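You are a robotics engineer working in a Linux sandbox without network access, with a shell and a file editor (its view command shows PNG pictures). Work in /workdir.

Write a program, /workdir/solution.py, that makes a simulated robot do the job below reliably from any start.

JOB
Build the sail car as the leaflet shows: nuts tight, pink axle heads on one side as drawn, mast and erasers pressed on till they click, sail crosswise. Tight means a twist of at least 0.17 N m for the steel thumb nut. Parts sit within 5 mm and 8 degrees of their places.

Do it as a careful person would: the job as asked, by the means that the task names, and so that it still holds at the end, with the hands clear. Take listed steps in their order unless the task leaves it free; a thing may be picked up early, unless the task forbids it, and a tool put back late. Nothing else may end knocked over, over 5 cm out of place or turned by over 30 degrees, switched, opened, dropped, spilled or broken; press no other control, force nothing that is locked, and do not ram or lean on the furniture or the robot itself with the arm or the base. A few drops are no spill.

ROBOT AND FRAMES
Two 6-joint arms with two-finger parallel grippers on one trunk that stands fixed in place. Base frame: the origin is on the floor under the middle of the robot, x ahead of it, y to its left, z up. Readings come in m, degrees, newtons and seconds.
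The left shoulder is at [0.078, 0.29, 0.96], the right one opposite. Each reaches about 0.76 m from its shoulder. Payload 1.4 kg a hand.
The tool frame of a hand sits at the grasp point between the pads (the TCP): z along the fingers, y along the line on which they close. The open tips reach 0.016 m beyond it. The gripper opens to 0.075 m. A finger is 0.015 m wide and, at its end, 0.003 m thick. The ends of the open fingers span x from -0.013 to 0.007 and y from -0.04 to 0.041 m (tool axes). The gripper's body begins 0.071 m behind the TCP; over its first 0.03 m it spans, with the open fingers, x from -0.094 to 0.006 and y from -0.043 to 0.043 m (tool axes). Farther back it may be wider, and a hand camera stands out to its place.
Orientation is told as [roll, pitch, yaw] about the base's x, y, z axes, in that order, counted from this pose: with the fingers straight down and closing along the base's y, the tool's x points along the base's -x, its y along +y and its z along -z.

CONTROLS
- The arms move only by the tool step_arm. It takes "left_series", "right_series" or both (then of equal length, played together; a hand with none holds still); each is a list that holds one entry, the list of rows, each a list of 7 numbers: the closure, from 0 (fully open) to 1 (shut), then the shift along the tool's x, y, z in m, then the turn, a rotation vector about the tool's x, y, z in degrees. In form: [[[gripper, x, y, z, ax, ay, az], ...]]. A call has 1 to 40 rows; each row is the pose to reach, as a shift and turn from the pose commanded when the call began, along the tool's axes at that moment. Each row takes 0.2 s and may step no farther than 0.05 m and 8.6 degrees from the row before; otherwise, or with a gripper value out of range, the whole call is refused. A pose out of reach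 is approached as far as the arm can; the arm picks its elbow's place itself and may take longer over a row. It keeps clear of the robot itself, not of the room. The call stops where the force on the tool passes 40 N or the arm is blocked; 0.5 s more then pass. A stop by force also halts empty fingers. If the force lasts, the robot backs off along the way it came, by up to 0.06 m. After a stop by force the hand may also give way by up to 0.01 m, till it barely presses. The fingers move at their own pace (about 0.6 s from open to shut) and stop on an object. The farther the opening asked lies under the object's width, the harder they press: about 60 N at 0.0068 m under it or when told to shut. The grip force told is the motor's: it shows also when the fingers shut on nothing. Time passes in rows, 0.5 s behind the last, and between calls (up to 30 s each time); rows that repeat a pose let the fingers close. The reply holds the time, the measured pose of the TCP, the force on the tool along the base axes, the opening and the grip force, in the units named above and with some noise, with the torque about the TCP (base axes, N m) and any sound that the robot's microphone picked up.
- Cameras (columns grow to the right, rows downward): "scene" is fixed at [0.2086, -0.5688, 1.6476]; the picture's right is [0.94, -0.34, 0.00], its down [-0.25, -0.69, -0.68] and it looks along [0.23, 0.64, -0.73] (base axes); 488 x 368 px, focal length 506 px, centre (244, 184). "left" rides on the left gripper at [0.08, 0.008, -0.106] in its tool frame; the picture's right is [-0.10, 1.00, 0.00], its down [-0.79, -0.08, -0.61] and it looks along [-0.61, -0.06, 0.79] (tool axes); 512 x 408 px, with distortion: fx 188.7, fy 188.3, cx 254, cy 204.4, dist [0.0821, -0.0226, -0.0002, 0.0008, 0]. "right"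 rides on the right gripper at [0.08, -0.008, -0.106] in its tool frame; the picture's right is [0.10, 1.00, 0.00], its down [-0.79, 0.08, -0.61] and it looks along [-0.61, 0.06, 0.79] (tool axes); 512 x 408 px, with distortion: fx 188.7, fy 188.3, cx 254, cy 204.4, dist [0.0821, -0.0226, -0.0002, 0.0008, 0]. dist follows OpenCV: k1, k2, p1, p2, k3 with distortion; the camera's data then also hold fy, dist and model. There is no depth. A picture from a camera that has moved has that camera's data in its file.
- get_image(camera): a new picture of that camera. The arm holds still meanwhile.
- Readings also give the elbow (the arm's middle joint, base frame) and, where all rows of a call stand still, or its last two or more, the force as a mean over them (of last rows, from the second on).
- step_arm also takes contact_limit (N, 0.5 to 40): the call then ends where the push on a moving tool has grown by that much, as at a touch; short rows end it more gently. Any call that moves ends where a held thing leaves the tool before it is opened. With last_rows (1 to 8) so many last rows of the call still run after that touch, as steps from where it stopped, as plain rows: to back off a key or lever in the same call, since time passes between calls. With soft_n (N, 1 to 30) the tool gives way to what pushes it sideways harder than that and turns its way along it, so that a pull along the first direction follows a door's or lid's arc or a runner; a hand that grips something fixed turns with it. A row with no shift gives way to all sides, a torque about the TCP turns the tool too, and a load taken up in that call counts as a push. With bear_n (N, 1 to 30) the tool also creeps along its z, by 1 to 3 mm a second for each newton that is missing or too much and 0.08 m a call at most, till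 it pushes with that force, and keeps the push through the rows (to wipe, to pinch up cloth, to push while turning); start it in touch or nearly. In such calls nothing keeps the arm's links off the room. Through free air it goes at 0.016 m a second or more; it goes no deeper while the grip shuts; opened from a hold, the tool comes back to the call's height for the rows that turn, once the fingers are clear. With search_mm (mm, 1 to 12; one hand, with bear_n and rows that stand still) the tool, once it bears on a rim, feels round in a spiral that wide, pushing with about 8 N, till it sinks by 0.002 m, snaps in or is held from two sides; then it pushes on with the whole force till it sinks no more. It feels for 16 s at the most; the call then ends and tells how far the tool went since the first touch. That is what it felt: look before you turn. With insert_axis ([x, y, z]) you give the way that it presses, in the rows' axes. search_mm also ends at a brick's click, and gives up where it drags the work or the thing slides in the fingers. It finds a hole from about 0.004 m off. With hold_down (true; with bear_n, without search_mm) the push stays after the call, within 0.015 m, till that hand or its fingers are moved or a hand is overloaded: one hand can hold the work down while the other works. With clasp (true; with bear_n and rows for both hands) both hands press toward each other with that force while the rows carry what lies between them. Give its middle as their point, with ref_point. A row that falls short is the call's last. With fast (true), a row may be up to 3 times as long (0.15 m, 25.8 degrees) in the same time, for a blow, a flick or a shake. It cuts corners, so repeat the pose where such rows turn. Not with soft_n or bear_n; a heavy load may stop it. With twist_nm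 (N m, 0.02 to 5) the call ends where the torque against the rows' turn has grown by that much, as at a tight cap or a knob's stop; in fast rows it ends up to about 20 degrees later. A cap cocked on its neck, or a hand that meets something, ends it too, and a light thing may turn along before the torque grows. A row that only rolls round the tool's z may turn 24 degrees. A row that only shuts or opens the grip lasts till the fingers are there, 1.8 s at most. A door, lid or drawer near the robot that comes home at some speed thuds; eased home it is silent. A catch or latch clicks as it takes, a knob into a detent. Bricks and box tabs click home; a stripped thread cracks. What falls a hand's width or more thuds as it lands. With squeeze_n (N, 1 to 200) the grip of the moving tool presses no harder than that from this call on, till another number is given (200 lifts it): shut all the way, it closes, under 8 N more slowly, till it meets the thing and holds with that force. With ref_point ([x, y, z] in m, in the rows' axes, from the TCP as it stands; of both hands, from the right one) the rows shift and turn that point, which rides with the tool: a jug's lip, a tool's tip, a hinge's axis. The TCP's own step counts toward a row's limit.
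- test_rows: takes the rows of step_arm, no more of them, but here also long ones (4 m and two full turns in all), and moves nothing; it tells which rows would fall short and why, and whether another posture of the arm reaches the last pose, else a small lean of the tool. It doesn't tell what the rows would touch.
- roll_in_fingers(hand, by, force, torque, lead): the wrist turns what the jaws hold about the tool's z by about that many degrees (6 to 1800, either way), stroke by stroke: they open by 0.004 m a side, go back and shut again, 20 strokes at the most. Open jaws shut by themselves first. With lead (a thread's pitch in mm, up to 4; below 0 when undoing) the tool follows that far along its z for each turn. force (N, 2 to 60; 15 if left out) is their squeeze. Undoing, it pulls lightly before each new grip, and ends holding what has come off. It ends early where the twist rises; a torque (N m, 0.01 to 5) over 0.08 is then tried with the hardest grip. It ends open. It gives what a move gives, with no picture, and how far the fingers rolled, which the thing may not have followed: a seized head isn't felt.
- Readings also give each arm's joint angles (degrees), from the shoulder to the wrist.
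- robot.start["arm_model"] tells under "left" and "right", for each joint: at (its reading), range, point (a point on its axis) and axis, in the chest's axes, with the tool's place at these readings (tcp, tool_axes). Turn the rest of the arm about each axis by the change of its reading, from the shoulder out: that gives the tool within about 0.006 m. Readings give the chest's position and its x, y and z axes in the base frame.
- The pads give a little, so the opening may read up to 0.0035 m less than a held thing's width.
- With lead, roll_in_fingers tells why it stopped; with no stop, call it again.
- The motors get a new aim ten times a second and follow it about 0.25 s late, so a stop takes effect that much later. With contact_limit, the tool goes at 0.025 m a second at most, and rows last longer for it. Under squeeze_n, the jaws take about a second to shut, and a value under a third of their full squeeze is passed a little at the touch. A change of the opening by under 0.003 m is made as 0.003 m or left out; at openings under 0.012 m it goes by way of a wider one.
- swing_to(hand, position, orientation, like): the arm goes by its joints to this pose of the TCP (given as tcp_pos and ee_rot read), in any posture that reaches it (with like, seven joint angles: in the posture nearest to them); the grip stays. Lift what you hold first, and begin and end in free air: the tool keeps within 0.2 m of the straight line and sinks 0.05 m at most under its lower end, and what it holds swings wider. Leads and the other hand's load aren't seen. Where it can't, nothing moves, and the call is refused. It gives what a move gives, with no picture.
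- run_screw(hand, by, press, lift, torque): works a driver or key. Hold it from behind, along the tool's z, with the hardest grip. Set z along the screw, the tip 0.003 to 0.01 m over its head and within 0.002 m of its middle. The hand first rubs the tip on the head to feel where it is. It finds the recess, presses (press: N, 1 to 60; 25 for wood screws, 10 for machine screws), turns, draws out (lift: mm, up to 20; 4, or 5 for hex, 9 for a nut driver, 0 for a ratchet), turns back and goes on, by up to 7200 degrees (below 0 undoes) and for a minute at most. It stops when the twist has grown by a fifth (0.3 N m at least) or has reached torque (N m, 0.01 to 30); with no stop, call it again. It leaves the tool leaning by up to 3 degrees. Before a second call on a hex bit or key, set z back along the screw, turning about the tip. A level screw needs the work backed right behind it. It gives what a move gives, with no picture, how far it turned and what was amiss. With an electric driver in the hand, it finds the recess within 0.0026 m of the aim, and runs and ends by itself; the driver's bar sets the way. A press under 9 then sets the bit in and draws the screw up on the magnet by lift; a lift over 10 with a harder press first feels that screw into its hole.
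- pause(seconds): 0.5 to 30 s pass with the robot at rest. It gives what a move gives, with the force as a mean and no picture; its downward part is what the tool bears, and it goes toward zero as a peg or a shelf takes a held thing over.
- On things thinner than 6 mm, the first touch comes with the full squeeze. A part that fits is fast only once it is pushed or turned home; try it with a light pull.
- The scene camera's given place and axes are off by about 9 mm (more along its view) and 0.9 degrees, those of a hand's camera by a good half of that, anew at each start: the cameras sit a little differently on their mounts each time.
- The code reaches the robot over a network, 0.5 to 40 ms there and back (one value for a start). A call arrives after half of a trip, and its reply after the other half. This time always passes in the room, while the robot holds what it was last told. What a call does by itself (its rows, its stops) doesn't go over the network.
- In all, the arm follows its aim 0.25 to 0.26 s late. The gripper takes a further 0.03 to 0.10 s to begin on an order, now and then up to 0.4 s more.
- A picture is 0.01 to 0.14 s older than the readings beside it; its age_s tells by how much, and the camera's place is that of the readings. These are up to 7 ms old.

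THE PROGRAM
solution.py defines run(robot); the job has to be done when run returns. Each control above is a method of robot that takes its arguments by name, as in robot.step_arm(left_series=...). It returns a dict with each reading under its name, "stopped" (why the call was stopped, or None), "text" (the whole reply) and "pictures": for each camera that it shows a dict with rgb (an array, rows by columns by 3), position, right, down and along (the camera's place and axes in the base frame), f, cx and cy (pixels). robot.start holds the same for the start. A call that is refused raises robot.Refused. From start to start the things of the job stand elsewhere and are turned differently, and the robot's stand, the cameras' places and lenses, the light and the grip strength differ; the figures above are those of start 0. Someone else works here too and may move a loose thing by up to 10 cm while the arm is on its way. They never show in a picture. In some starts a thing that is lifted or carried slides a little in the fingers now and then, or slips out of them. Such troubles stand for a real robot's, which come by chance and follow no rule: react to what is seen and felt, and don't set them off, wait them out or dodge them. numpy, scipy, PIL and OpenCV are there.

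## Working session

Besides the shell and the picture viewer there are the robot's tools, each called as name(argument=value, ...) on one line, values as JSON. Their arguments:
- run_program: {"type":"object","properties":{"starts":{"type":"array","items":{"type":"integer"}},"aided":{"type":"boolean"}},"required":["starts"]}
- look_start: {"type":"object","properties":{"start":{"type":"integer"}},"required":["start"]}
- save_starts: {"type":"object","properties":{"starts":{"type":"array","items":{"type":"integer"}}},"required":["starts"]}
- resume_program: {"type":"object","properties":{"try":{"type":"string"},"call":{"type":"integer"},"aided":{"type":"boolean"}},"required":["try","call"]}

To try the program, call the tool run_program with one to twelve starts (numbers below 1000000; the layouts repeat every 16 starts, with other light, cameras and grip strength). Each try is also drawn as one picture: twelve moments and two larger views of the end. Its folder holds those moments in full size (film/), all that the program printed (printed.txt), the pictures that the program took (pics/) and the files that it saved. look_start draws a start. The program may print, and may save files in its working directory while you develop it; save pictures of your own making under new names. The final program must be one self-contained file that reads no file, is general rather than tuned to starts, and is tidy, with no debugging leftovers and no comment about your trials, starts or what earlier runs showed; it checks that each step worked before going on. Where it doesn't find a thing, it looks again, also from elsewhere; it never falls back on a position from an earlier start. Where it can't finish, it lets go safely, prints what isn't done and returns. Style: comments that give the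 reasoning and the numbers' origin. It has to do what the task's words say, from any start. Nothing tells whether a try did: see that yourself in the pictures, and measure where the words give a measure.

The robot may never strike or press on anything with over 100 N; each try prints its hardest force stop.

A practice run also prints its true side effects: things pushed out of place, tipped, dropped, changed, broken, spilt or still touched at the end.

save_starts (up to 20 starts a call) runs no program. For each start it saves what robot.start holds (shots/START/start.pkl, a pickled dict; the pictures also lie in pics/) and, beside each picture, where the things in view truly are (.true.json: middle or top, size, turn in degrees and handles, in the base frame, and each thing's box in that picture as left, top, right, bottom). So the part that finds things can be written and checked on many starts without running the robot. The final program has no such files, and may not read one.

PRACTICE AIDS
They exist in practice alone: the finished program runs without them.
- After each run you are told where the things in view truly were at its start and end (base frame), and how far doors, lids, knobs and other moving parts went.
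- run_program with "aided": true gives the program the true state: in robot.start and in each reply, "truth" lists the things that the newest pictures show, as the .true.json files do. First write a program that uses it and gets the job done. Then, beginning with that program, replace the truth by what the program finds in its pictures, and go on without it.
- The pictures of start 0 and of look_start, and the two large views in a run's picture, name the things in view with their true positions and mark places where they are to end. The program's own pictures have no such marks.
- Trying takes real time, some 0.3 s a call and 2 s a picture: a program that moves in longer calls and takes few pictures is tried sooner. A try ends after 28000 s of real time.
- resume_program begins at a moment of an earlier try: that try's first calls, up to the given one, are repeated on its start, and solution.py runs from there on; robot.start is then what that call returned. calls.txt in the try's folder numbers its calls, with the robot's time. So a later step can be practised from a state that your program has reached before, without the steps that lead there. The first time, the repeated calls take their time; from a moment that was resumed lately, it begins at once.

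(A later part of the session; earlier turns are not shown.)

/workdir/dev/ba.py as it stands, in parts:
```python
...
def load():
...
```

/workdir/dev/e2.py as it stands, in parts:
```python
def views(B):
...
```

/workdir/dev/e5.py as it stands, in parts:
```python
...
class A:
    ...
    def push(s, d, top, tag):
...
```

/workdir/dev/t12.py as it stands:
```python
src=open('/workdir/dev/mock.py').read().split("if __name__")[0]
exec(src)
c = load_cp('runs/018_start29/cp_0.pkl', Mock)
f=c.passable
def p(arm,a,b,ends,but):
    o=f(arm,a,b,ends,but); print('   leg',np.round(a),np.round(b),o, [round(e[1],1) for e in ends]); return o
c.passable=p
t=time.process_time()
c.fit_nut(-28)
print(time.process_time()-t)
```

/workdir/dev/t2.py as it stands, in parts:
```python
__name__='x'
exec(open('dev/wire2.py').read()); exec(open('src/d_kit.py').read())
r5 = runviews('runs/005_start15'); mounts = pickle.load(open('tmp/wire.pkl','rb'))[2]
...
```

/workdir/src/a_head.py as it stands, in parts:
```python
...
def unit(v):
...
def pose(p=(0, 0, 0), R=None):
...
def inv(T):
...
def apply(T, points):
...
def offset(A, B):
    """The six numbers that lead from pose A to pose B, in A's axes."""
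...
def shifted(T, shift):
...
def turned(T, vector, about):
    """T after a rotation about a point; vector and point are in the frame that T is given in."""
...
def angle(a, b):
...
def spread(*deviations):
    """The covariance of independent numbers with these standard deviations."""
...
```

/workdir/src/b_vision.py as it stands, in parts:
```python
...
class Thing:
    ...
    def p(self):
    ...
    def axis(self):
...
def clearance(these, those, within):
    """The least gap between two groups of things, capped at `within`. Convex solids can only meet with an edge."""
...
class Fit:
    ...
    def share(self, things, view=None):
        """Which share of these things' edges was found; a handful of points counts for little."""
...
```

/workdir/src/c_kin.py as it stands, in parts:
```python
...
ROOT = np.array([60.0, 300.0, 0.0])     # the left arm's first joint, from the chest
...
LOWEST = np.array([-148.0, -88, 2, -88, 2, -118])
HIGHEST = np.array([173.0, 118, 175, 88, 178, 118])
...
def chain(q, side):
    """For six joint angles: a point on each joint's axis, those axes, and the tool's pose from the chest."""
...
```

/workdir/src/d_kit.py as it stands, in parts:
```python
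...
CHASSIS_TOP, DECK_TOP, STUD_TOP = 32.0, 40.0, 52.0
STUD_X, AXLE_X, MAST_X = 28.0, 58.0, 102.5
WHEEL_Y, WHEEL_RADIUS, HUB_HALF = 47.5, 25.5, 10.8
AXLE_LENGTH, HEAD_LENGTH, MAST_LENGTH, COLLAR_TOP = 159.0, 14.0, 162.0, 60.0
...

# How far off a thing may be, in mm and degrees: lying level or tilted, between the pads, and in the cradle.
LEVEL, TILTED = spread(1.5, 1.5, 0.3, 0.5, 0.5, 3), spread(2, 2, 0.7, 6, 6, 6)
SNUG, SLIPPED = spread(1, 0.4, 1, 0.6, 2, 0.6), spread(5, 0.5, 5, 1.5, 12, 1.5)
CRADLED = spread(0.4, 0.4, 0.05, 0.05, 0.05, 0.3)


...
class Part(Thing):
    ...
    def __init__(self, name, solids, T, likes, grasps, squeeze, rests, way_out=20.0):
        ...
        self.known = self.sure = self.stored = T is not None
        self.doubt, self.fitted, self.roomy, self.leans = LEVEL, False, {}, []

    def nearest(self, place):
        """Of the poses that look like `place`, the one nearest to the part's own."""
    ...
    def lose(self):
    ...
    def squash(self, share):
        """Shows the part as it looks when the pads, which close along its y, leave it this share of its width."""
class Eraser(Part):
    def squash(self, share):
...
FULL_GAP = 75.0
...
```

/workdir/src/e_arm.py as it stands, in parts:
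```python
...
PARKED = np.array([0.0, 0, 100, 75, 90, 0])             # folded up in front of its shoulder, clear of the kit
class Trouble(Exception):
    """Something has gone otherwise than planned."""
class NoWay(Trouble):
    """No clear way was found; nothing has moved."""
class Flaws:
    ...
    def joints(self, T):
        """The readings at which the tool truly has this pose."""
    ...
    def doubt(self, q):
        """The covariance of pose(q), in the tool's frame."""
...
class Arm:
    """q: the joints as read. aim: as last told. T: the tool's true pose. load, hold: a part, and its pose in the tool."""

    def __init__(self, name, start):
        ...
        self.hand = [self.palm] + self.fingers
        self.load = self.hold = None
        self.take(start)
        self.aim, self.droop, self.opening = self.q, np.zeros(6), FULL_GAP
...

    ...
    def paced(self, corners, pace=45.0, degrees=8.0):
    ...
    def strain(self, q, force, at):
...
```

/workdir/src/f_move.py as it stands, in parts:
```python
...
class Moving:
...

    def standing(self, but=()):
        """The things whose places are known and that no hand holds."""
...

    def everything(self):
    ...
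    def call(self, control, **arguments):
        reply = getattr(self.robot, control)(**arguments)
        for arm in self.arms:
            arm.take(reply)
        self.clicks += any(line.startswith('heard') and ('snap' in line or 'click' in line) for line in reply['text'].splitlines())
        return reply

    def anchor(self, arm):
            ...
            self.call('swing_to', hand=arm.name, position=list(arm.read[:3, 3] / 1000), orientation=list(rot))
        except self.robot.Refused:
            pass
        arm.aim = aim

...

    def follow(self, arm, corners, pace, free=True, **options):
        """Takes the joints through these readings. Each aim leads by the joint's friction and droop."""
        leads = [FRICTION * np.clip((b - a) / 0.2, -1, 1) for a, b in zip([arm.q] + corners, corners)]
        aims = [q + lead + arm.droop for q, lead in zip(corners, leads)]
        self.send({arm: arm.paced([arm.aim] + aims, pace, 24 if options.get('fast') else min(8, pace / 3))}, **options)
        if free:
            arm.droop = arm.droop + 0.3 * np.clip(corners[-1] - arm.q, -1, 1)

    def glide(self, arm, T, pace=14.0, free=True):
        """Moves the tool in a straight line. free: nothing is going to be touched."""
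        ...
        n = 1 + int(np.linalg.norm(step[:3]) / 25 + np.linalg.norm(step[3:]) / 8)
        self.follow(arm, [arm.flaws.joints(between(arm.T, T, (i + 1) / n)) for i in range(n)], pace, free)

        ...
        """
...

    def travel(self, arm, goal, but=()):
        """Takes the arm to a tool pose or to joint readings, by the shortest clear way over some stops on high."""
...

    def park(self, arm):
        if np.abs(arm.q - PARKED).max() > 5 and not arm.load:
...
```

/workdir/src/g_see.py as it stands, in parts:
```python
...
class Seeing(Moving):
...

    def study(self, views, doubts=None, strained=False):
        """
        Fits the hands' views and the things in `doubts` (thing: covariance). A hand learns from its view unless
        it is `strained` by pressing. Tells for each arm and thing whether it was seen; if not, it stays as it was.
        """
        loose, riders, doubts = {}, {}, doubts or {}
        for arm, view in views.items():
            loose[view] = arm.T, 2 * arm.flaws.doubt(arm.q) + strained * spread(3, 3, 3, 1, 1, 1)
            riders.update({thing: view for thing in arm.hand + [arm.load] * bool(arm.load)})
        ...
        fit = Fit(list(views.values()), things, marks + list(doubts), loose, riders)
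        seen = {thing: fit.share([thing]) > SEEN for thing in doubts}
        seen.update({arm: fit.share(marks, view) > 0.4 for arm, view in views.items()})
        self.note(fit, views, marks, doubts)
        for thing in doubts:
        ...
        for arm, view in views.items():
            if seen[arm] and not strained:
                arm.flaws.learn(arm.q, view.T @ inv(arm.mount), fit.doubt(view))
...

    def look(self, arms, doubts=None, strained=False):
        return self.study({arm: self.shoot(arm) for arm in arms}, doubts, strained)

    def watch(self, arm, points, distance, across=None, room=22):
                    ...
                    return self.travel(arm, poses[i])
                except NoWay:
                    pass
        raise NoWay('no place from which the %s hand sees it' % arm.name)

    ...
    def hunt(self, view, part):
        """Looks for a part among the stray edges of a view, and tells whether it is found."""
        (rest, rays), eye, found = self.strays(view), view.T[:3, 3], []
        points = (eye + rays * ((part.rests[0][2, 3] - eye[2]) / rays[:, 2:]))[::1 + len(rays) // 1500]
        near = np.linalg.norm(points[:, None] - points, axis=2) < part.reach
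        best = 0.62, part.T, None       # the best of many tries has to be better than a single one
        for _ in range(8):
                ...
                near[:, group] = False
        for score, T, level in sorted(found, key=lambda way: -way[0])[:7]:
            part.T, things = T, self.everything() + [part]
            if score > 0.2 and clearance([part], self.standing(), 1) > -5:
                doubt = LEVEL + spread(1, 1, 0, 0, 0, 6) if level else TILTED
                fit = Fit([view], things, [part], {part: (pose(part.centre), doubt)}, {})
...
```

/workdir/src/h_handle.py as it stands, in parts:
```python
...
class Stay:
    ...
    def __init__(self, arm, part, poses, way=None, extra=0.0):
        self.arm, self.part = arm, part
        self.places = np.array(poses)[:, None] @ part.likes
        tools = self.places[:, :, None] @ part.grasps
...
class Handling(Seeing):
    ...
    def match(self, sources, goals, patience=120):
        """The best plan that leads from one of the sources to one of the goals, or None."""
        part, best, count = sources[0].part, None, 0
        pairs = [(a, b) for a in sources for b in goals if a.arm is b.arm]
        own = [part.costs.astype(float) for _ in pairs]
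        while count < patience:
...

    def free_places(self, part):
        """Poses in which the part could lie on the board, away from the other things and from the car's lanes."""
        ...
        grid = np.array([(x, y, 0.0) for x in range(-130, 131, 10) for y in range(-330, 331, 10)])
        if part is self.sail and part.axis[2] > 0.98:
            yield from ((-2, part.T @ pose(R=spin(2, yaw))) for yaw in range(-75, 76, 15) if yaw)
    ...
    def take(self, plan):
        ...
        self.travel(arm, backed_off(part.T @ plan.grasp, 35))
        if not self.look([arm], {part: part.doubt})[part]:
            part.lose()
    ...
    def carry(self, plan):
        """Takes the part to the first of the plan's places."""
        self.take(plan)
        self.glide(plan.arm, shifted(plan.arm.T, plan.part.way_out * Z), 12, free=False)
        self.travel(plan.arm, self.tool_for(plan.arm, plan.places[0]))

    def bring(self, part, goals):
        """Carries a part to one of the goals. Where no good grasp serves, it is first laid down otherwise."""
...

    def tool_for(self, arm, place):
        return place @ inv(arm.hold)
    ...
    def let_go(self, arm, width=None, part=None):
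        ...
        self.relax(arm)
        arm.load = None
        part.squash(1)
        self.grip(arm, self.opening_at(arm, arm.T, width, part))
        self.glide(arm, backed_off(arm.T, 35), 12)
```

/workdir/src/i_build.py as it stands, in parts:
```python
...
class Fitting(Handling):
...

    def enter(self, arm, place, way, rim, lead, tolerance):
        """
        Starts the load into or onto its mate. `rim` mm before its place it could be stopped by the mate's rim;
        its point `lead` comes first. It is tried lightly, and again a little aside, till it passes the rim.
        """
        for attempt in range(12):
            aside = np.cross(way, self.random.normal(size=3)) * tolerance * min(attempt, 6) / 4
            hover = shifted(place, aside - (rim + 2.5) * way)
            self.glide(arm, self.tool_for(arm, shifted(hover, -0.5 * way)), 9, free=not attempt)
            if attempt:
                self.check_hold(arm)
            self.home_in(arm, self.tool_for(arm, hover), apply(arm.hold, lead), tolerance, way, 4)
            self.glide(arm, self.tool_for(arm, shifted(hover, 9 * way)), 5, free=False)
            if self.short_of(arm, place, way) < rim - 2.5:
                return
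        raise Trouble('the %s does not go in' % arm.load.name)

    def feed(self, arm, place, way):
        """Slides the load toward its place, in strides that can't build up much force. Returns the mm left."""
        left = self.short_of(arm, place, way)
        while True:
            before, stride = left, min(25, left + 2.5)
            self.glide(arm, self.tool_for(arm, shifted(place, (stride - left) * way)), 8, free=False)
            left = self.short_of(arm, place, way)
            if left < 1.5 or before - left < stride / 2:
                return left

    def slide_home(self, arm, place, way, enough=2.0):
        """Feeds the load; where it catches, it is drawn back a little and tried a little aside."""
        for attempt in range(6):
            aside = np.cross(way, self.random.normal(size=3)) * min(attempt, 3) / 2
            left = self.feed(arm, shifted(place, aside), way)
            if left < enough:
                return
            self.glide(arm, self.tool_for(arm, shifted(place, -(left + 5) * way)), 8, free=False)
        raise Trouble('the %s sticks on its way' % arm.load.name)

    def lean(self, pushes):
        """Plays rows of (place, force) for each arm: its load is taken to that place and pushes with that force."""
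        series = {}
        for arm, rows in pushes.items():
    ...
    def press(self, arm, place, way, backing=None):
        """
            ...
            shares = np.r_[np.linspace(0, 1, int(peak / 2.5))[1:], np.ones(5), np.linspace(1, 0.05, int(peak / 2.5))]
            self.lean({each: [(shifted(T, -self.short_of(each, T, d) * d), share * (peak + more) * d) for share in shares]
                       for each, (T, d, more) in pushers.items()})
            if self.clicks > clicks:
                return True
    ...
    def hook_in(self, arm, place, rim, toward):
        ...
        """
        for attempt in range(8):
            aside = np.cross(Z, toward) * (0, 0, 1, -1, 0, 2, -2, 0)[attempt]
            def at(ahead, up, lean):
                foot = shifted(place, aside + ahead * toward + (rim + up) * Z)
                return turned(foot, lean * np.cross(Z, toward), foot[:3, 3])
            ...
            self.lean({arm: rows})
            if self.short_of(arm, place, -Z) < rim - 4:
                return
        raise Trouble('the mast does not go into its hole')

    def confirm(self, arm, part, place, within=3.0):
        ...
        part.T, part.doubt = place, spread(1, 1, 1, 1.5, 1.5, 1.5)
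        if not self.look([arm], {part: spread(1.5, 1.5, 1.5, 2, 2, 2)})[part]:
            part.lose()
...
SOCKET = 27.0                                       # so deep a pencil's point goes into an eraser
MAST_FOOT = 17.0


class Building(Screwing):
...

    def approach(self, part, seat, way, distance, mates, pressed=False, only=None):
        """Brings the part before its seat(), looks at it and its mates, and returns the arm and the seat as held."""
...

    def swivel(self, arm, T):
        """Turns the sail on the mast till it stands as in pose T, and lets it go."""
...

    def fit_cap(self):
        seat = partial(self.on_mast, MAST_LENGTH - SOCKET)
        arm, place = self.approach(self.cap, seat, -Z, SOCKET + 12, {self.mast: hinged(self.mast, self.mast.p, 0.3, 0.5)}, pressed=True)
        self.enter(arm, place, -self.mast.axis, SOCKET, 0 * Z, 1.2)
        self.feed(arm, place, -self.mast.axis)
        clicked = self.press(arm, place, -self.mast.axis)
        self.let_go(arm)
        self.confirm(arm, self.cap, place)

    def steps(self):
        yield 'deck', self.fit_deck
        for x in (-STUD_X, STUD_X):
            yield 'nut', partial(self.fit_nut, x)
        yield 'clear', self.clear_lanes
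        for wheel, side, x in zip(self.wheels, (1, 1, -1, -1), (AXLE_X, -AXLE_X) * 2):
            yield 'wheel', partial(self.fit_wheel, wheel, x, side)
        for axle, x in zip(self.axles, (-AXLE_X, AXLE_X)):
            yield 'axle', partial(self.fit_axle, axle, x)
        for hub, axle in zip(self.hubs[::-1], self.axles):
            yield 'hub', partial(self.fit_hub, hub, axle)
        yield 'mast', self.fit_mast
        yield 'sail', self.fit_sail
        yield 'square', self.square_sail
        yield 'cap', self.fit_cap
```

```bash
cd /workdir; python - <<'EOF'
s=open('src/f_move.py').read()
a=s.index("    def travel(self, arm, goal, but=()):"); b=s.index("    def park(self, arm):")
s=s[:a]+'''    def route(self, arm, start, goal, but=()):
        """The joint readings on the shortest clear way to the goal, over stops on high or, failing those, at random."""
        ends = [(chain(q, arm.side)[2][:3, 3], 0.6 * self.room(arm, q, 30, but) - 1.5) for q in (start, goal)]
        # Leaning the upper arm back lifts the hand; bending the elbow with it draws the hand in as well.
        lifts = [np.array([0, -back, bend, -bend / 2, 0, 0]) for back, bend in ((4, 0), (10, 0), (20, 5), (25, 25))]
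        fresh = [PARKED] + [q + lift for q in (start, goal, (start + goal) / 2) for lift in lifts]
        fresh += [arm.flaws.joints(shifted(arm.flaws.pose(q), rise * Z)) for q in (start, goal) for rise in (40, 110)]
        stops, tried = [start, goal], {}
        for scatter in (5, 10, 15, 20):
            stops += [q for q in fresh if (q > LOWEST + 2).all() and (q < HIGHEST - 2).all() and self.room(arm, q, 10, but) >= 10]
            lengths = 4 + np.abs(np.array(stops)[:, None] - stops) @ [1, 1, 1, 0.5, 0.5, 0.5]
            while len(tried) < 40 * scatter:
                for (i, j), clear in tried.items():
                    lengths[i, j] = lengths[j, i] = lengths[i, j] if clear else np.inf
                onward, way = dijkstra(lengths, indices=1, return_predecessors=True)[1], [0]
                if onward[0] < 0:
                    break
                while way[-1] != 1:
                    way.append(onward[way[-1]])
                for i, j in sorted(zip(way, way[1:]), key=lambda leg: lengths[leg]):
                    if (i, j) not in tried:
                        tried[i, j] = self.passable(arm, stops[i], stops[j], ends, but)
                    if not tried[i, j]:
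                        break
                else:
                    return [stops[i] for i in way[1:]]
            fresh = [q + scatter * self.random.normal(size=6) * [0.7, 0.7, 1, 2, 2, 2] for q in (start, goal) for _ in range(25)]
        raise NoWay('no free way for the %s hand' % arm.name)

    def travel(self, arm, goal, but=()):
        """Takes the arm round the things to a tool pose or to joint readings."""
        self.follow(arm, self.route(arm, arm.q, arm.flaws.joints(goal) if goal.ndim == 2 else goal, but), 45)

'''+s[b:]
open('src/f_move.py','w').write(s)
EOF
timeout 300 python dev/t12.py 2>&1 | cut -c1-170 | grep -v False | tail -30
```

```text
   leg [ 53.  45.  98.  59. 101. -23.] [ 53.  47.  93.  77. 121. -34.] True [np.float64(8.0), np.float64(10.3)]
   leg [ 51.  18. 133.  12. 153.  79.] [ 51.  17. 137.  18. 146.  74.] True [np.float64(8.0), np.float64(10.3)]
   leg [ 46.  24. 135.   7. 151.  70.] [ 52.  28. 134.  24. 153.  74.] True [np.float64(8.0), np.float64(10.3)]
   leg [ 50.  20. 135.  -3. 174.  70.] [ 53.  19. 134.  21. 143.  77.] True [np.float64(8.0), np.float64(10.3)]
   leg [ 53.  40.  97.  65. 101. -23.] [ 57.  48.  85.  59.  85. -12.] True [np.float64(8.0), np.float64(10.3)]
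   leg [ 53.  25. 103.  56. 101. -23.] [ 50.  20. 135.  -3. 174.  70.] True [np.float64(8.0), np.float64(10.3)]
    nut left cost 3.0 src z[-0.52 -0.3  -0.8 ] dst z[ 0.89 -0.16 -0.42] at [-28.  -0.  53.] q[ 39.  27. 148. -57. 116.  16.] g [-8.  0.  7.]
   leg [ 9. 49. 87. 71. 67. 35.] [ 9. 53. 87. 71. 67. 35.] True [np.float64(8.2), np.float64(7.9)]
   leg [ 9. 43. 87. 71. 67. 35.] [ 9. 53. 87. 71. 67. 35.] True [np.float64(8.2), np.float64(7.9)]
   leg [ 9. 33. 92. 69. 67. 35.] [ 9. 53. 87. 71. 67. 35.] True [np.float64(8.2), np.float64(7.9)]
   leg [  9.  28. 112.  59.  67.  35.] [ 9. 53. 87. 71. 67. 35.] True [np.float64(8.2), np.float64(7.9)]
   leg [ 9. 48. 85. 77. 67. 35.] [ 9. 53. 87. 71. 67. 35.] True [np.float64(8.2), np.float64(7.9)]
   leg [  0.   0. 100.  75.  90.   0.] [ 9. 53. 87. 71. 67. 35.] True [np.float64(8.2), np.float64(7.9)]
   leg [ 57.  22. 131.  29. 143.  83.] [ 57.  21. 131.  27. 149.  86.] True [np.float64(8.2), np.float64(7.9)]
   leg [ 6. 51. 85. 78. 69. 39.] [ 9. 53. 87. 71. 67. 35.] True [np.float64(8.2), np.float64(7.9)]
   leg [ 57.  21. 131.  27. 149.  86.] [ 9. 33. 92. 69. 67. 35.] True [np.float64(8.2), np.float64(7.9)]
   leg [10. 52. 90. 67. 67. 36.] [ 10.  27. 115.  55.  67.  36.] True [np.float64(10.8), np.float64(2.6)]
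   leg [10. 52. 90. 67. 67. 36.] [10. 32. 95. 65. 67. 36.] True [np.float64(10.8), np.float64(2.6)]
   leg [10. 52. 90. 67. 67. 36.] [10. 42. 90. 67. 67. 36.] True [np.float64(10.8), np.float64(2.6)]
   leg [10. 52. 90. 67. 67. 36.] [10. 48. 90. 67. 67. 36.] True [np.float64(10.8), np.float64(2.6)]
   leg [ 39.  19. 148. -53. 116.  15.] [ 39.  23. 148. -53. 116.  15.] True [np.float64(10.8), np.float64(2.6)]
   leg [10. 52. 90. 67. 67. 36.] [10. 47. 89. 74. 67. 36.] True [np.float64(10.8), np.float64(2.6)]
   leg [ 25.  18. 124.   5.  91.  26.] [ 39.  19. 148. -53. 116.  15.] True [np.float64(10.8), np.float64(2.6)]
   leg [10. 32. 95. 65. 67. 36.] [ 25.  18. 124.   5.  91.  26.] True [np.float64(10.8), np.float64(2.6)]
    stroke left 0 230
   leg [ 24.  30.  92.  53.  90. 106.] [ 24.  34.  92.  53.  90. 106.] True [np.float64(6.5), np.float64(5.7)]
   leg [ 24.  24.  92.  53.  90. 106.] [ 24.  34.  92.  53.  90. 106.] True [np.float64(6.5), np.float64(5.7)]
   leg [ 41.  16. 151. -49. 118.  16.] [ 32.  15. 122.   2. 104.  61.] True [np.float64(6.5), np.float64(5.7)]
   leg [ 32.  15. 122.   2. 104.  61.] [ 24.  34.  92.  53.  90. 106.] True [np.float64(6.5), np.float64(5.7)]
18.074014908
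```

```bash
cd /workdir; cp -r src /tmp/src_0700; python - <<'EOF'
def edit(path, *pairs):
    s=open(path).read()
    for a,b in pairs:
        assert s.count(a)==1,(path,s.count(a),a)
        s=s.replace(a,b)
    open(path,'w').write(s)
def between(path, a, b, new):
    s=open(path).read(); i=s.index(a); j=s.index(b,i) if b else len(s)
    open(path,'w').write(s[:i]+new+s[j:])

edit('src/f_move.py',
("""        reply = getattr(self.robot, control)(**arguments)
""","""        try:
            reply = getattr(self.robot, control)(**arguments)
        except self.robot.Refused as reason:
            raise NoWay(str(reason))
"""),
("""        except self.robot.Refused:
            pass
""","""        except NoWay:
            pass
"""),
("""    def follow(self, arm, corners, pace, free=True, **options):
        \"\"\"Takes the joints through these readings. Each aim leads by the joint's friction and droop.\"\"\"
""","""    def follow(self, arm, corners, pace, free=True, push=None):
        \"\"\"Takes the joints through these readings. Each aim leads by the joint's friction and droop, and for the load's push.\"\"\"
"""),
("""        self.send({arm: arm.paced([arm.aim] + aims, pace, 24 if options.get('fast') else min(8, pace / 3))}, **options)
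""","""        if push is not None:
            aims = [aim + arm.strain(q, push, arm.hold[:3, 3]) for aim, q in zip(aims, corners)]
        self.send({arm: arm.paced([arm.aim] + aims, pace, min(8, pace / 3))})
"""),
("def glide(self, arm, T, pace=14.0, free=True):","def glide(self, arm, T, pace=14.0, free=True, push=None):"),
("for i in range(n)], pace, free)","for i in range(n)], pace, free, push)"),
("""    def standing(self, but=()):""","""    def holder(self, part):
        return next((arm for arm in self.arms if arm.load is part), None)

    def standing(self, but=()):"""),
)
edit('src/e_arm.py',
("""        self.load = self.hold = None
""","""        self.load, self.hold, self.width, self.engaged = None, None, 0, False
"""),
('''"""q: the joints as read. aim: as last told. T: the tool's true pose. load, hold: a part, and its pose in the tool."""''',
 '''"""
    q: the joints as read. aim: as last told. T: the tool's true pose. load, hold, width: the part in the hand,
    its pose in the tool and its width between the pads. engaged: it sits on or in its mate, and can be let go.
    """'''))
edit('src/g_see.py',
("def study(self, views, doubts=None, strained=False):","def study(self, views, doubts=None, again=None):"),
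("""        Fits the hands' views and the things in `doubts` (thing: covariance). A hand learns from its view unless
        it is `strained` by pressing. Tells for each arm and thing whether it was seen; if not, it stays as it was.
""","""        Fits the hands' views and the things in `doubts` (thing: covariance), and the hands learn where they are.
        Tells for each arm and thing how much of it was seen; 0 if too little, and then it stays as it was.
        again: an earlier result for the same views, which a thing now has to beat.
"""),
("2 * arm.flaws.doubt(arm.q) + strained * spread(3, 3, 3, 1, 1, 1)","2 * arm.flaws.doubt(arm.q)"),
("""        seen = {thing: fit.share([thing]) > SEEN for thing in doubts}
        seen.update({arm: fit.share(marks, view) > 0.4 for arm, view in views.items()})
""","""        seen = {thing: fit.share([thing]) for thing in doubts}
        seen.update({arm: fit.share(marks, view) for arm, view in views.items()})
        seen = {key: share * (share > max(SEEN, again[key] + 0.04 if again else 0)) for key, share in seen.items()}
"""),
("if seen[arm] and not strained:","if seen[arm]:"),
("""    def look(self, arms, doubts=None, strained=False):
        return self.study({arm: self.shoot(arm) for arm in arms}, doubts, strained)
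""","""    def look(self, arms, doubts=None):
        return self.study({arm: self.shoot(arm) for arm in arms}, doubts)

    def scan(self, arm, part, likely, possible, mates=None):
        \"\"\"Looks at a part, first within the `likely` covariance, and then for a better fit within the `possible` one.\"\"\"
        view = self.shoot(arm)
        first = self.study({arm: view}, {part: likely, **(mates or {})})
        if first[part] > 0.93:
            return first[part]
        view.T = arm.T @ arm.mount
        return self.study({arm: view}, {part: possible}, first)[part] or first[part]
"""),
("""        for score, T, level in sorted(found, key=lambda way: -way[0])[:7]:
            part.T, things = T, self.everything() + [part]
            if score > 0.2 and clearance([part], self.standing(), 1) > -5:
""","""        for score, T, level in sorted(found, key=lambda way: -way[0])[:7] + [(np.inf, last, False)]:
            part.T, things = T, self.everything() + [part]
            if T is last or score > 0.2 and clearance([part], self.standing(), 1) > -5:
"""),
("""        (rest, rays), eye, found = self.strays(view), view.T[:3, 3], []
""","""        (rest, rays), eye, last, found = self.strays(view), view.T[:3, 3], part.T, []
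"""),
("best = 0.62, part.T, None ","best = 0.62, last, None "),
('"""Looks for a part among the stray edges of a view, and tells whether it is found."""','"""Looks for a part among the stray edges of a view and at its last place, and tells whether it is found."""'),
)
edit('src/h_handle.py',
("        self.arm, self.part = arm, part\n","        self.arm, self.part, self.task = arm, part, (poses, way, extra)\n"),
("""        \"\"\"The best plan that leads from one of the sources to one of the goals, or None.\"\"\"
        part, best, count = sources[0].part, None, 0
        pairs = [(a, b) for a in sources for b in goals if a.arm is b.arm]
""","""        \"\"\"The best plan from one of the sources to one of the goals, or None. Without sources, each goal is its own.\"\"\"
        part, best, count = goals[0].part, None, 0
        pairs = [(a, b) for b in goals for a in sources or [b] if a.arm is b.arm]
"""),
("""    def free_places(self, part):""","""    def as_held(self, arm, tasks):
        \"\"\"The best plan for one of the stays' tasks with the load as it lies in the hand, or None.\"\"\"
        held = copy.copy(arm.load)
        held.grasps, held.widths, held.costs = inv(arm.hold)[None], np.array([arm.width]), np.zeros(1)
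        held.roomy = {(arm.side, 0): True}
        return tasks and self.match(None, [Stay(arm, held, *task) for task in tasks])

    def free_places(self, part):"""),
("if part is self.sail and part.axis[2] > 0.98:","if part is self.sail and part.axis[2] > 0.98 and not self.holder(part):"),
("if not self.look([arm], {part: part.doubt})[part]:","if not self.scan(arm, part, part.doubt, part.doubt + ASTRAY):"),
)
between('src/h_handle.py',"    def bring(self, part, goals):","    def tool_for(self",'''    def bring(self, part, goals, mates):
        """
        Carries a part to one of the goals, and looks at it and its mates there. Where no good grasp serves, or
        it has slid too far in the fingers, it is first laid down otherwise.
        """
        for _ in range(6):
            arm = self.holder(part)
            if arm:
                plan = self.as_held(arm, [goal.task for goal in goals if goal.arm is arm])
                if not plan:
                    self.put_down(arm)
                    continue
                self.travel(arm, self.tool_for(arm, plan.places[0]))
            else:
                self.seek(part)
                plan = self.match(self.lying(part, part.T), goals)
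                ideal = min((goal.cost.min(0) + part.costs).min() for goal in goals)
                # Each further grasp may fail, so a detour has to gain much.
                detour = (not plan or plan.cost > ideal + 12) and self.detour(part, goals, plan.cost - 8 if plan else np.inf)
                if detour:
                    self.go_round(detour)
                    continue
                if not plan:
                    break
                self.carry(plan)
            self.check_hold(plan.arm, mates)
            slide = offset(plan.grasp, inv(plan.arm.hold))
            if np.linalg.norm(slide[:3]) < 3.5 and np.linalg.norm(slide[3:]) < 6:
                return plan
        raise NoWay('no way to take the %s to its place' % part.name)

    def go_round(self, plan):
        """Lays the part down at the plan's place; one that is only to be turned is turned as it stands."""
        arm, part, place = plan.arm, plan.part, plan.places[-1]
        if np.linalg.norm(place[:3, 3] - part.p) < 0.1:
            self.take(plan)
            arm.engaged, place = True, pose(part.p, place[:3, :3])
            self.glide(arm, self.tool_for(arm, place), free=False)
            self.leave(arm, place)
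        else:
            self.carry(plan)
            self.check_hold(arm)
            self.lay(arm, place)

    def put_down(self, arm):
        """Lays the load down as it is held."""
        part = arm.load
        plan = self.as_held(arm, [([shifted(T, part.way_out * Z), T], None, cost) for cost, T in self.free_places(part)])
        if not plan:
            raise NoWay('no place to put the %s down' % part.name)
        self.travel(arm, self.tool_for(arm, plan.places[0]))
        self.lay(arm, plan.places[-1])

    def lay(self, arm, place):
        self.glide(arm, self.tool_for(arm, shifted(place, 4 * Z)), 9)
        self.glide(arm, self.tool_for(arm, shifted(place, -1.5 * Z)), 5, free=False)
        self.leave(arm, place)

    def leave(self, arm, place):
        """Lets the load go on the board, and looks how it has come to lie."""
        part = arm.load
        self.let_go(arm)
        part.T, part.doubt = place, LEVEL
        if not self.look([arm], {part: TILTED + spread(2, 2, 0, 0, 0, 0)})[part]:
            part.lose()

    def check_hold(self, arm, mates=None):
        """Looks how the part lies in the hand, and where the things are that it is to meet (thing: covariance)."""
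        if arm.gap < arm.width - 6 or not self.scan(arm, arm.load, SNUG, SLIPPED, mates):
            raise Trouble('the %s is not in the hand as it was taken' % arm.load.name)

''')
edit('src/h_handle.py',
("""        arm.load = None
        part.squash(1)
""","""        arm.load, arm.engaged = None, False
        part.squash(1)
"""))
open('src/h_handle.py','a').write('''
    def recover(self, afresh):
        """After a trouble, gets both hands into free air. A load stays in the hand, unless it is to be taken afresh."""
        for arm in self.arms:
            part = arm.load
            if part and (arm.engaged or arm.gap < arm.width - 6):
                slipped = arm.gap < arm.width - 6
                self.let_go(arm)
                part.doubt = TILTED
                if slipped or not self.scan(arm, part, TILTED, ASTRAY):
                    part.lose()
            elif part:
                self.relax(arm)
                if not self.scan(arm, part, SNUG, SLIPPED) or afresh:
                    self.put_down(arm)
            elif self.room(arm, arm.q, 6, alone=True) < 6:
                self.relax(arm)
                if arm.opening < arm.gap:
                    self.grip(arm, min(arm.gap + 2 * PLAY, FULL_GAP))
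                self.glide(arm, backed_off(arm.T, 35), 12)
''')
edit('src/d_kit.py',
("CRADLED = spread(0.4, 0.4, 0.05, 0.05, 0.05, 0.3)\n","CRADLED, ASTRAY = spread(0.4, 0.4, 0.05, 0.05, 0.05, 0.3), spread(5, 5, 2, 3, 3, 8)\n"),
("# How far off a thing may be, in mm and degrees: lying level or tilted, between the pads, and in the cradle.","# How far off a thing may be, in mm and degrees: lying level or tilted, between the pads, in the cradle, or nudged."),
)
between('src/i_build.py',"    def enter(self","    def lean(self",'''    def enter(self, arm, place, way, rim, lead, tolerance):
        """
        Starts the load into or onto its mate. `rim` mm before its place it could be stopped by the mate's rim;
        its point `lead` comes first. It is tried lightly, and again a little aside, till it passes the rim.
        """
        for attempt in range(8):
            if arm.engaged:
                return
            aside = np.cross(way, self.random.normal(size=3)) * tolerance * min(attempt, 6) / 4
            hover = shifted(place, aside - (rim + 2.5) * way)
            self.glide(arm, self.tool_for(arm, shifted(hover, -0.5 * way)), 9, free=not attempt)
            if attempt:
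                self.check_hold(arm)
            self.home_in(arm, self.tool_for(arm, hover), apply(arm.hold, lead), tolerance, way, 4)
            self.glide(arm, self.tool_for(arm, shifted(hover, 9 * way)), 5, free=False)
            arm.engaged = self.short_of(arm, place, way) < rim - 2.5
        if not arm.engaged:
            self.glide(arm, self.tool_for(arm, shifted(place, -(rim + 10) * way)), 9, free=False)
            raise Trouble('the %s does not go in' % arm.load.name)

    def feed(self, arm, place, way, stride, most):
        """
        Slides the load toward its place, and returns the mm left. A stride that is held up bends the soft arm
        aside; so strides are short, and a load that sticks is pushed straight on, with `most` N at the most.
        """
        left, force = self.short_of(arm, place, way), 0
        while left > 1.5 and force <= most:
            before, step = left, min(left + 2.5, 5 if force else stride)
            self.glide(arm, self.tool_for(arm, shifted(place, (step - left) * way)), 8, False, force * way)
            left = self.short_of(arm, place, way)
            force = force + 2 if before - left < step / 3 else max(force - 2 * (before - left > step), 0)
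        return left

    def slide_home(self, arm, place, way, rim, stride, most, enough=2.0):
        """Feeds the load; where it catches, it is drawn back, though not off its mate, and tried a little aside."""
        for attempt in range(6):
            aside = np.cross(way, self.random.normal(size=3)) * min(attempt, 3) / 2
            left = self.feed(arm, shifted(place, aside), way, stride, most)
            if left < enough:
                return
            self.glide(arm, self.tool_for(arm, shifted(place, -min(left + 6 + 6 * attempt, rim - 4) * way)), 8, free=False)
        raise Trouble('the %s sticks on its way' % arm.load.name)

''')
edit('src/i_build.py',
("""            self.lean({each: [(shifted(T, -self.short_of(each, T, d) * d), share * (peak + more) * d) for share in shares]
                       for each, (T, d, more) in pushers.items()})
""","""            now = {each: shifted(T, -self.short_of(each, T, d) * d) for each, (T, d, _) in pushers.items()}
            self.lean({each: [(now[each], share * (peak + more) * d) for share in shares] for each, (_, d, more) in pushers.items()})
"""),
("""        for attempt in range(8):
            aside = np.cross(Z, toward)""","""        for attempt in range(8):
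            if arm.engaged:
                return
            aside = np.cross(Z, toward)"""),
("""            if self.short_of(arm, place, -Z) < rim - 4:
                return
        raise Trouble('the mast does not go into its hole')
""","""            arm.engaged = self.short_of(arm, place, -Z) < rim - 4
        if not arm.engaged:
            self.glide(arm, shifted(arm.T, 10 * Z), 9, free=False)
            raise Trouble('the mast does not go into its hole')
"""),
("if not self.look([arm], {part: spread(1.5, 1.5, 1.5, 2, 2, 2)})[part]:","if not self.scan(arm, part, spread(1.5, 1.5, 1.5, 2, 2, 2), spread(4, 4, 4, 6, 6, 6)):"),
)
between('src/i_build.py',"    def approach(self, part","    def swivel(self",'''    def regrip(self, part, place, way, arms):
        """Takes a part where it sits on its mate, so as to move it to `place`. Returns the arm."""
        plan = self.match(None, [Stay(arm, part, [part.T, part.nearest(place)], way) for arm in arms])
        if not plan:
            raise NoWay('no hand can take the %s where it sits' % part.name)
        self.take(plan)
        plan.arm.engaged = True
        return plan.arm

    def begun(self, part, place, way, rim):
        """Whether an earlier go has left the part on its mate, past the rim."""
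        if self.holder(part):
            return False
        self.seek(part)
        rest = place[:3, 3] - part.p
        return np.linalg.norm(np.cross(rest, way)) < 6 and rest @ way < rim and angle(part.axis, part.nearest(place)[:3, 2]) < 20

    def approach(self, part, seat, way, rim, lead, mates, pressed=False, arms=None):
        """Brings the part `lead` mm before the rim of its seat(). Returns the arm, and the seat as the part is held."""
        arms = arms or self.arms
        if self.begun(part, seat(), way, rim):
            arm = self.regrip(part, seat(), way if pressed else None, arms)
        else:
            route = [shifted(seat(), -(rim + lead) * way), seat()]
            arm = self.bring(part, [Stay(arm, part, route, way if pressed else None) for arm in arms], mates).arm
        return arm, part.nearest(seat())

    def clicked(self, part, heard):
        """A part that hasn't clicked is taken anew and pressed again; the third time it has to do as it is."""
        part.presses += 1
        if not heard and part.presses < 3:
            raise Trouble('the %s has not clicked' % part.name)
        if not heard:
            print('The %s sits in its place, but no click was heard.' % part.name)

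    def fit_deck(self):
        seat, rim = partial(self.on_car, (0, 0, DECK_TOP - 4)), STUD_TOP - CHASSIS_TOP
        arm, place = self.approach(self.deck, seat, -Z, rim, 6, {self.chassis: CRADLED})
        self.enter(arm, place, -Z, rim, 0 * Z, 0.8)
        self.slide_home(arm, place, -Z, rim, 16, 2)
        self.let_go(arm)
        self.confirm(arm, self.deck, place)

    def fit_nut(self, x):
        seat = partial(self.on_car, (x, 0, NUT_SEAT + 6))
        loose = [nut for nut in self.nuts if not nut.tight]
        nut = next((nut for nut in loose if self.holder(nut) or self.begun(nut, seat(), -Z, 2.5)), min(loose, key=lambda nut: nut.p[0]))
        if not self.begun(nut, seat(), -Z, 2.5):
            arm, place = self.approach(nut, seat, -Z, 6, 7, {self.chassis: CRADLED})
            self.enter(arm, place, -Z, 6, -7 * Z, 0.6)
            self.let_go(arm)
            self.confirm(arm, nut, place)
        self.screw_down(nut)

    def clear_lanes(self):
        """The mast's eraser may lie where the wheels, axles and hub erasers go."""
        if self.holder(self.cap):
            self.put_down(self.holder(self.cap))
        self.seek(self.cap)
        if in_lanes(apply(self.cap.T, self.cap.wire)).any():
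            top = self.on_car((MAST_X, 0, MAST_FOOT + MAST_LENGTH - SOCKET))
            plan = self.detour(self.cap, self.stays(self.cap, [shifted(top, (SOCKET + 10) * Z), top], -Z))
            if plan:
                self.go_round(plan)

    def fit_wheel(self, wheel, x, side):
        # The hub passes the chassis by 1.7 mm and the tyre its frame by 2.4 mm.
        seat, rim = partial(along, (x, side * (WHEEL_Y + 0.3), WHEEL_RADIUS), Y), 16
        arm, place = self.approach(wheel, seat, -Z, rim, 7, {})
        self.enter(arm, place, -Z, rim, 0 * Z, 1.0)
        self.slide_home(arm, place, -Z, rim, 12, 0)
        self.let_go(arm)
        self.confirm(arm, wheel, place, 3.5)

    def fit_axle(self, axle, x):
        # With its head a little high, the tip runs along the groove's floor, level with the far wheel's bore.
        seat, rim = partial(self.on_car, (x, HEAD_END, AXLE_HEIGHT + 0.5), (0, -1, -0.007)), AXLE_LENGTH - HEAD_LENGTH
        arm, place = self.approach(axle, seat, -Y, rim, 12, {self.chassis: CRADLED})
        self.enter(arm, place, place[:3, 2], rim, AXLE_LENGTH * Z, 1.5)
        self.slide_home(arm, place, place[:3, 2], rim, 15, 4)
        self.let_go(arm)
        self.confirm(arm, axle, place)

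    def fit_hub(self, hub, axle):
        seat, clicks = lambda: axle.T @ pose((AXLE_LENGTH - SOCKET) * Z), self.clicks
        arm, place = self.approach(hub, seat, -axle.axis, SOCKET, 12, {}, True, [self.right])
        self.regrip(axle, axle.T, axle.axis, [self.left])
        home, way = axle.T, -place[:3, 2]
        self.enter(arm, place, way, SOCKET, 0 * Z, 1.2)
        self.slide_home(arm, place, way, SOCKET, 8, 2, 8)
        self.press(arm, place, way, home)
        self.let_go(arm)
        self.let_go(self.left)
        self.confirm(self.left, axle, home)
        self.confirm(arm, hub, place)
        self.clicked(hub, self.clicks > clicks)

    def fit_mast(self):
        seat, rim, goals, clicks = partial(self.on_car, (MAST_X, 0, MAST_FOOT)), CHASSIS_TOP - MAST_FOOT, [], self.clicks
        if self.begun(self.mast, seat(), -Z, rim):
            arm = self.regrip(self.mast, seat(), -Z, self.arms)
        else:
            for arm, side in itertools.product(self.arms, (1, -1)):
                toward = side * unit((seat()[:3, 3] - apply(arm.flaws.base, ROOT * [1, arm.side, 1])) * [1, 1, 0])
                above = shifted(seat(), (rim + 8) * Z)
                goals.append(Stay(arm, self.mast, [turned(above, LEAN * np.cross(Z, toward), above[:3, 3]), seat()], -Z))
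            plan = self.bring(self.mast, goals, {self.chassis: CRADLED})
            arm = plan.arm
            self.hook_in(arm, self.mast.nearest(seat()), rim, unit(plan.places[0][:3, 2] * [1, 1, 0]))
        place = self.mast.nearest(seat())
        self.feed(arm, place, -Z, 8, 2)
        self.press(arm, place, -Z)
        self.let_go(arm)
        self.confirm(arm, self.mast, place)
        self.clicked(self.mast, self.clicks > clicks)

    def fit_sail(self):
        """High over the mast the arms reach only straight ahead, so the sail may have to go on askew."""
        sail, rim, goals = self.sail, MAST_LENGTH - COLLAR_TOP, []
        if self.begun(sail, self.on_mast(COLLAR_TOP), -self.mast.axis, rim):
            yaw = offset(self.on_mast(0), sail.T)[5]
            arm, end = self.regrip(sail, self.on_mast(COLLAR_TOP, yaw), None, self.arms), sail.T
            yaw = offset(self.on_mast(0), sail.T)[5]
        else:
            for yaw in range(-60, 61, 20):
                route = [self.on_mast(MAST_LENGTH + 12, yaw), self.on_mast(COLLAR_TOP, yaw)]
                goals += self.stays(sail, route, extra=6) + self.stays(sail, route + [self.on_mast(COLLAR_TOP)], extra=abs(yaw) / 60)
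            plan = self.bring(sail, goals, {self.mast: hinged(self.mast, self.mast.p, 0.3, 0.5)})
            arm, yaw, end = plan.arm, offset(self.on_mast(0), plan.places[0])[5], plan.places[-1]
        self.enter(arm, self.on_mast(COLLAR_TOP, yaw), -self.mast.axis, rim, 0 * Z, 1.2)
        self.slide_home(arm, self.on_mast(COLLAR_TOP, yaw), -self.mast.axis, rim, 16, 2)
        self.swivel(arm, end)

''')
edit('src/i_build.py',
("""            self.take(plan)
            self.swivel(plan.arm, plan.places[-1])
""","""            self.take(plan)
            plan.arm.engaged = True
            self.swivel(plan.arm, plan.places[-1])
"""))
between('src/i_build.py',"    def fit_cap(self):",None,'''    def fit_cap(self):
        seat, clicks = partial(self.on_mast, MAST_LENGTH - SOCKET), self.clicks
        arm, place = self.approach(self.cap, seat, -Z, SOCKET, 12, {self.mast: hinged(self.mast, self.mast.p, 0.3, 0.5)}, True)
        self.enter(arm, place, -self.mast.axis, SOCKET, 0 * Z, 1.2)
        self.slide_home(arm, place, -self.mast.axis, SOCKET, 8, 2, 8)
        self.press(arm, place, -self.mast.axis)
        self.let_go(arm)
        self.confirm(arm, self.cap, place)
        self.clicked(self.cap, self.clicks > clicks)

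    def steps(self):
        yield 'finding the kit', self.survey
        yield 'the deck', self.fit_deck
        for x, end in ((-STUD_X, 'rear'), (STUD_X, 'front')):
            yield 'the %s nut' % end, partial(self.fit_nut, x)
        yield 'making room', self.clear_lanes
        ends, sides = ((-AXLE_X, 'rear'), (AXLE_X, 'front')), ((1, 'left'), (-1, 'right'))
        for wheel, ((side, name), (x, end)) in zip(self.wheels, itertools.product(sides, ends[::-1])):
            yield 'the %s %s wheel' % (name, end), partial(self.fit_wheel, wheel, x, side)
        for axle, (x, end) in zip(self.axles, ends):
            yield 'the %s axle' % end, partial(self.fit_axle, axle, x)
        for hub, axle, (_, end) in zip(self.hubs[::-1], self.axles, ends):
            yield 'the %s hub eraser' % end, partial(self.fit_hub, hub, axle)
        yield 'the mast', self.fit_mast
        yield 'the sail', self.fit_sail
        yield 'the sail crosswise', self.square_sail
        yield 'the mast eraser', self.fit_cap

    def attempt(self, name, step):
        """Does a step; after a trouble it takes stock and goes on from what it finds. Tells whether it is done."""
        for go in range(GOES):
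            try:
                if go:
                    self.recover(go % 3 == 0)
                # A part whose place isn't known may be in the way.
                for part in self.parts:
                    if step != self.survey and not any(arm.load for arm in self.arms):
                        self.seek(part)
                step()
                return True
            except Trouble as trouble:
                print('At %s: %s.' % (name, trouble))
        return False

    def build(self):
        steps = list(self.steps())
        while steps and self.attempt(*steps[0]):
            steps.pop(0)
        for _ in range(3):
            try:
                self.recover(True)
                for arm in self.arms:
                    self.park(arm)
                break
            except Trouble as trouble:
                print('While clearing away: %s.' % trouble)
        print('Not done: %s.' % ', '.join(name for name, _ in steps) if steps else 'The sail car is built.')


def run(robot):
    Building(robot).build()
''')
edit('src/i_build.py',("MAST_FOOT = 17.0\n","MAST_FOOT = 17.0\nGOES = 5\n"))
edit('src/d_kit.py',("        self.doubt, self.fitted, self.roomy, self.leans = LEVEL, False, {}, []\n","        self.doubt, self.roomy, self.leans = LEVEL, {}, []\n        self.fitted, self.tight, self.presses = False, False, 0\n"))
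EOF
grep -n "def seek" -A16 src/g_see.py | head -30
```

```text
243:    def seek(self, part):
244-        """Looks from one place after the other, beginning near the part's last one, and then from close by."""
245-        spots = [np.array([x, y, 0.0]) for x in (-140, 0, 130) for y in (-270, -90, 90, 270)]
246-        for spot in [None] + 2 * sorted(spots, key=lambda spot: np.linalg.norm(spot - part.centre)):
247-            if spot is not None:
248-                self.peer(spot, 250 + self.random.uniform(-40, 40))
249-            if part.known and not part.sure:
250-                part.lose()
251-                self.peer(part.centre, 160)
252-                part.sure = part.known and np.linalg.norm(part.centre - min(
253-                    (view.T[:3, 3] for view in self.views.values()), key=lambda eye: np.linalg.norm(eye - part.centre))) < 230
254-            if part.known and part.sure:
255-                return
256-        raise Trouble('the %s is nowhere to be seen' % part.name)
257-
258-    def note2(self, *arguments):
259-        pass
```

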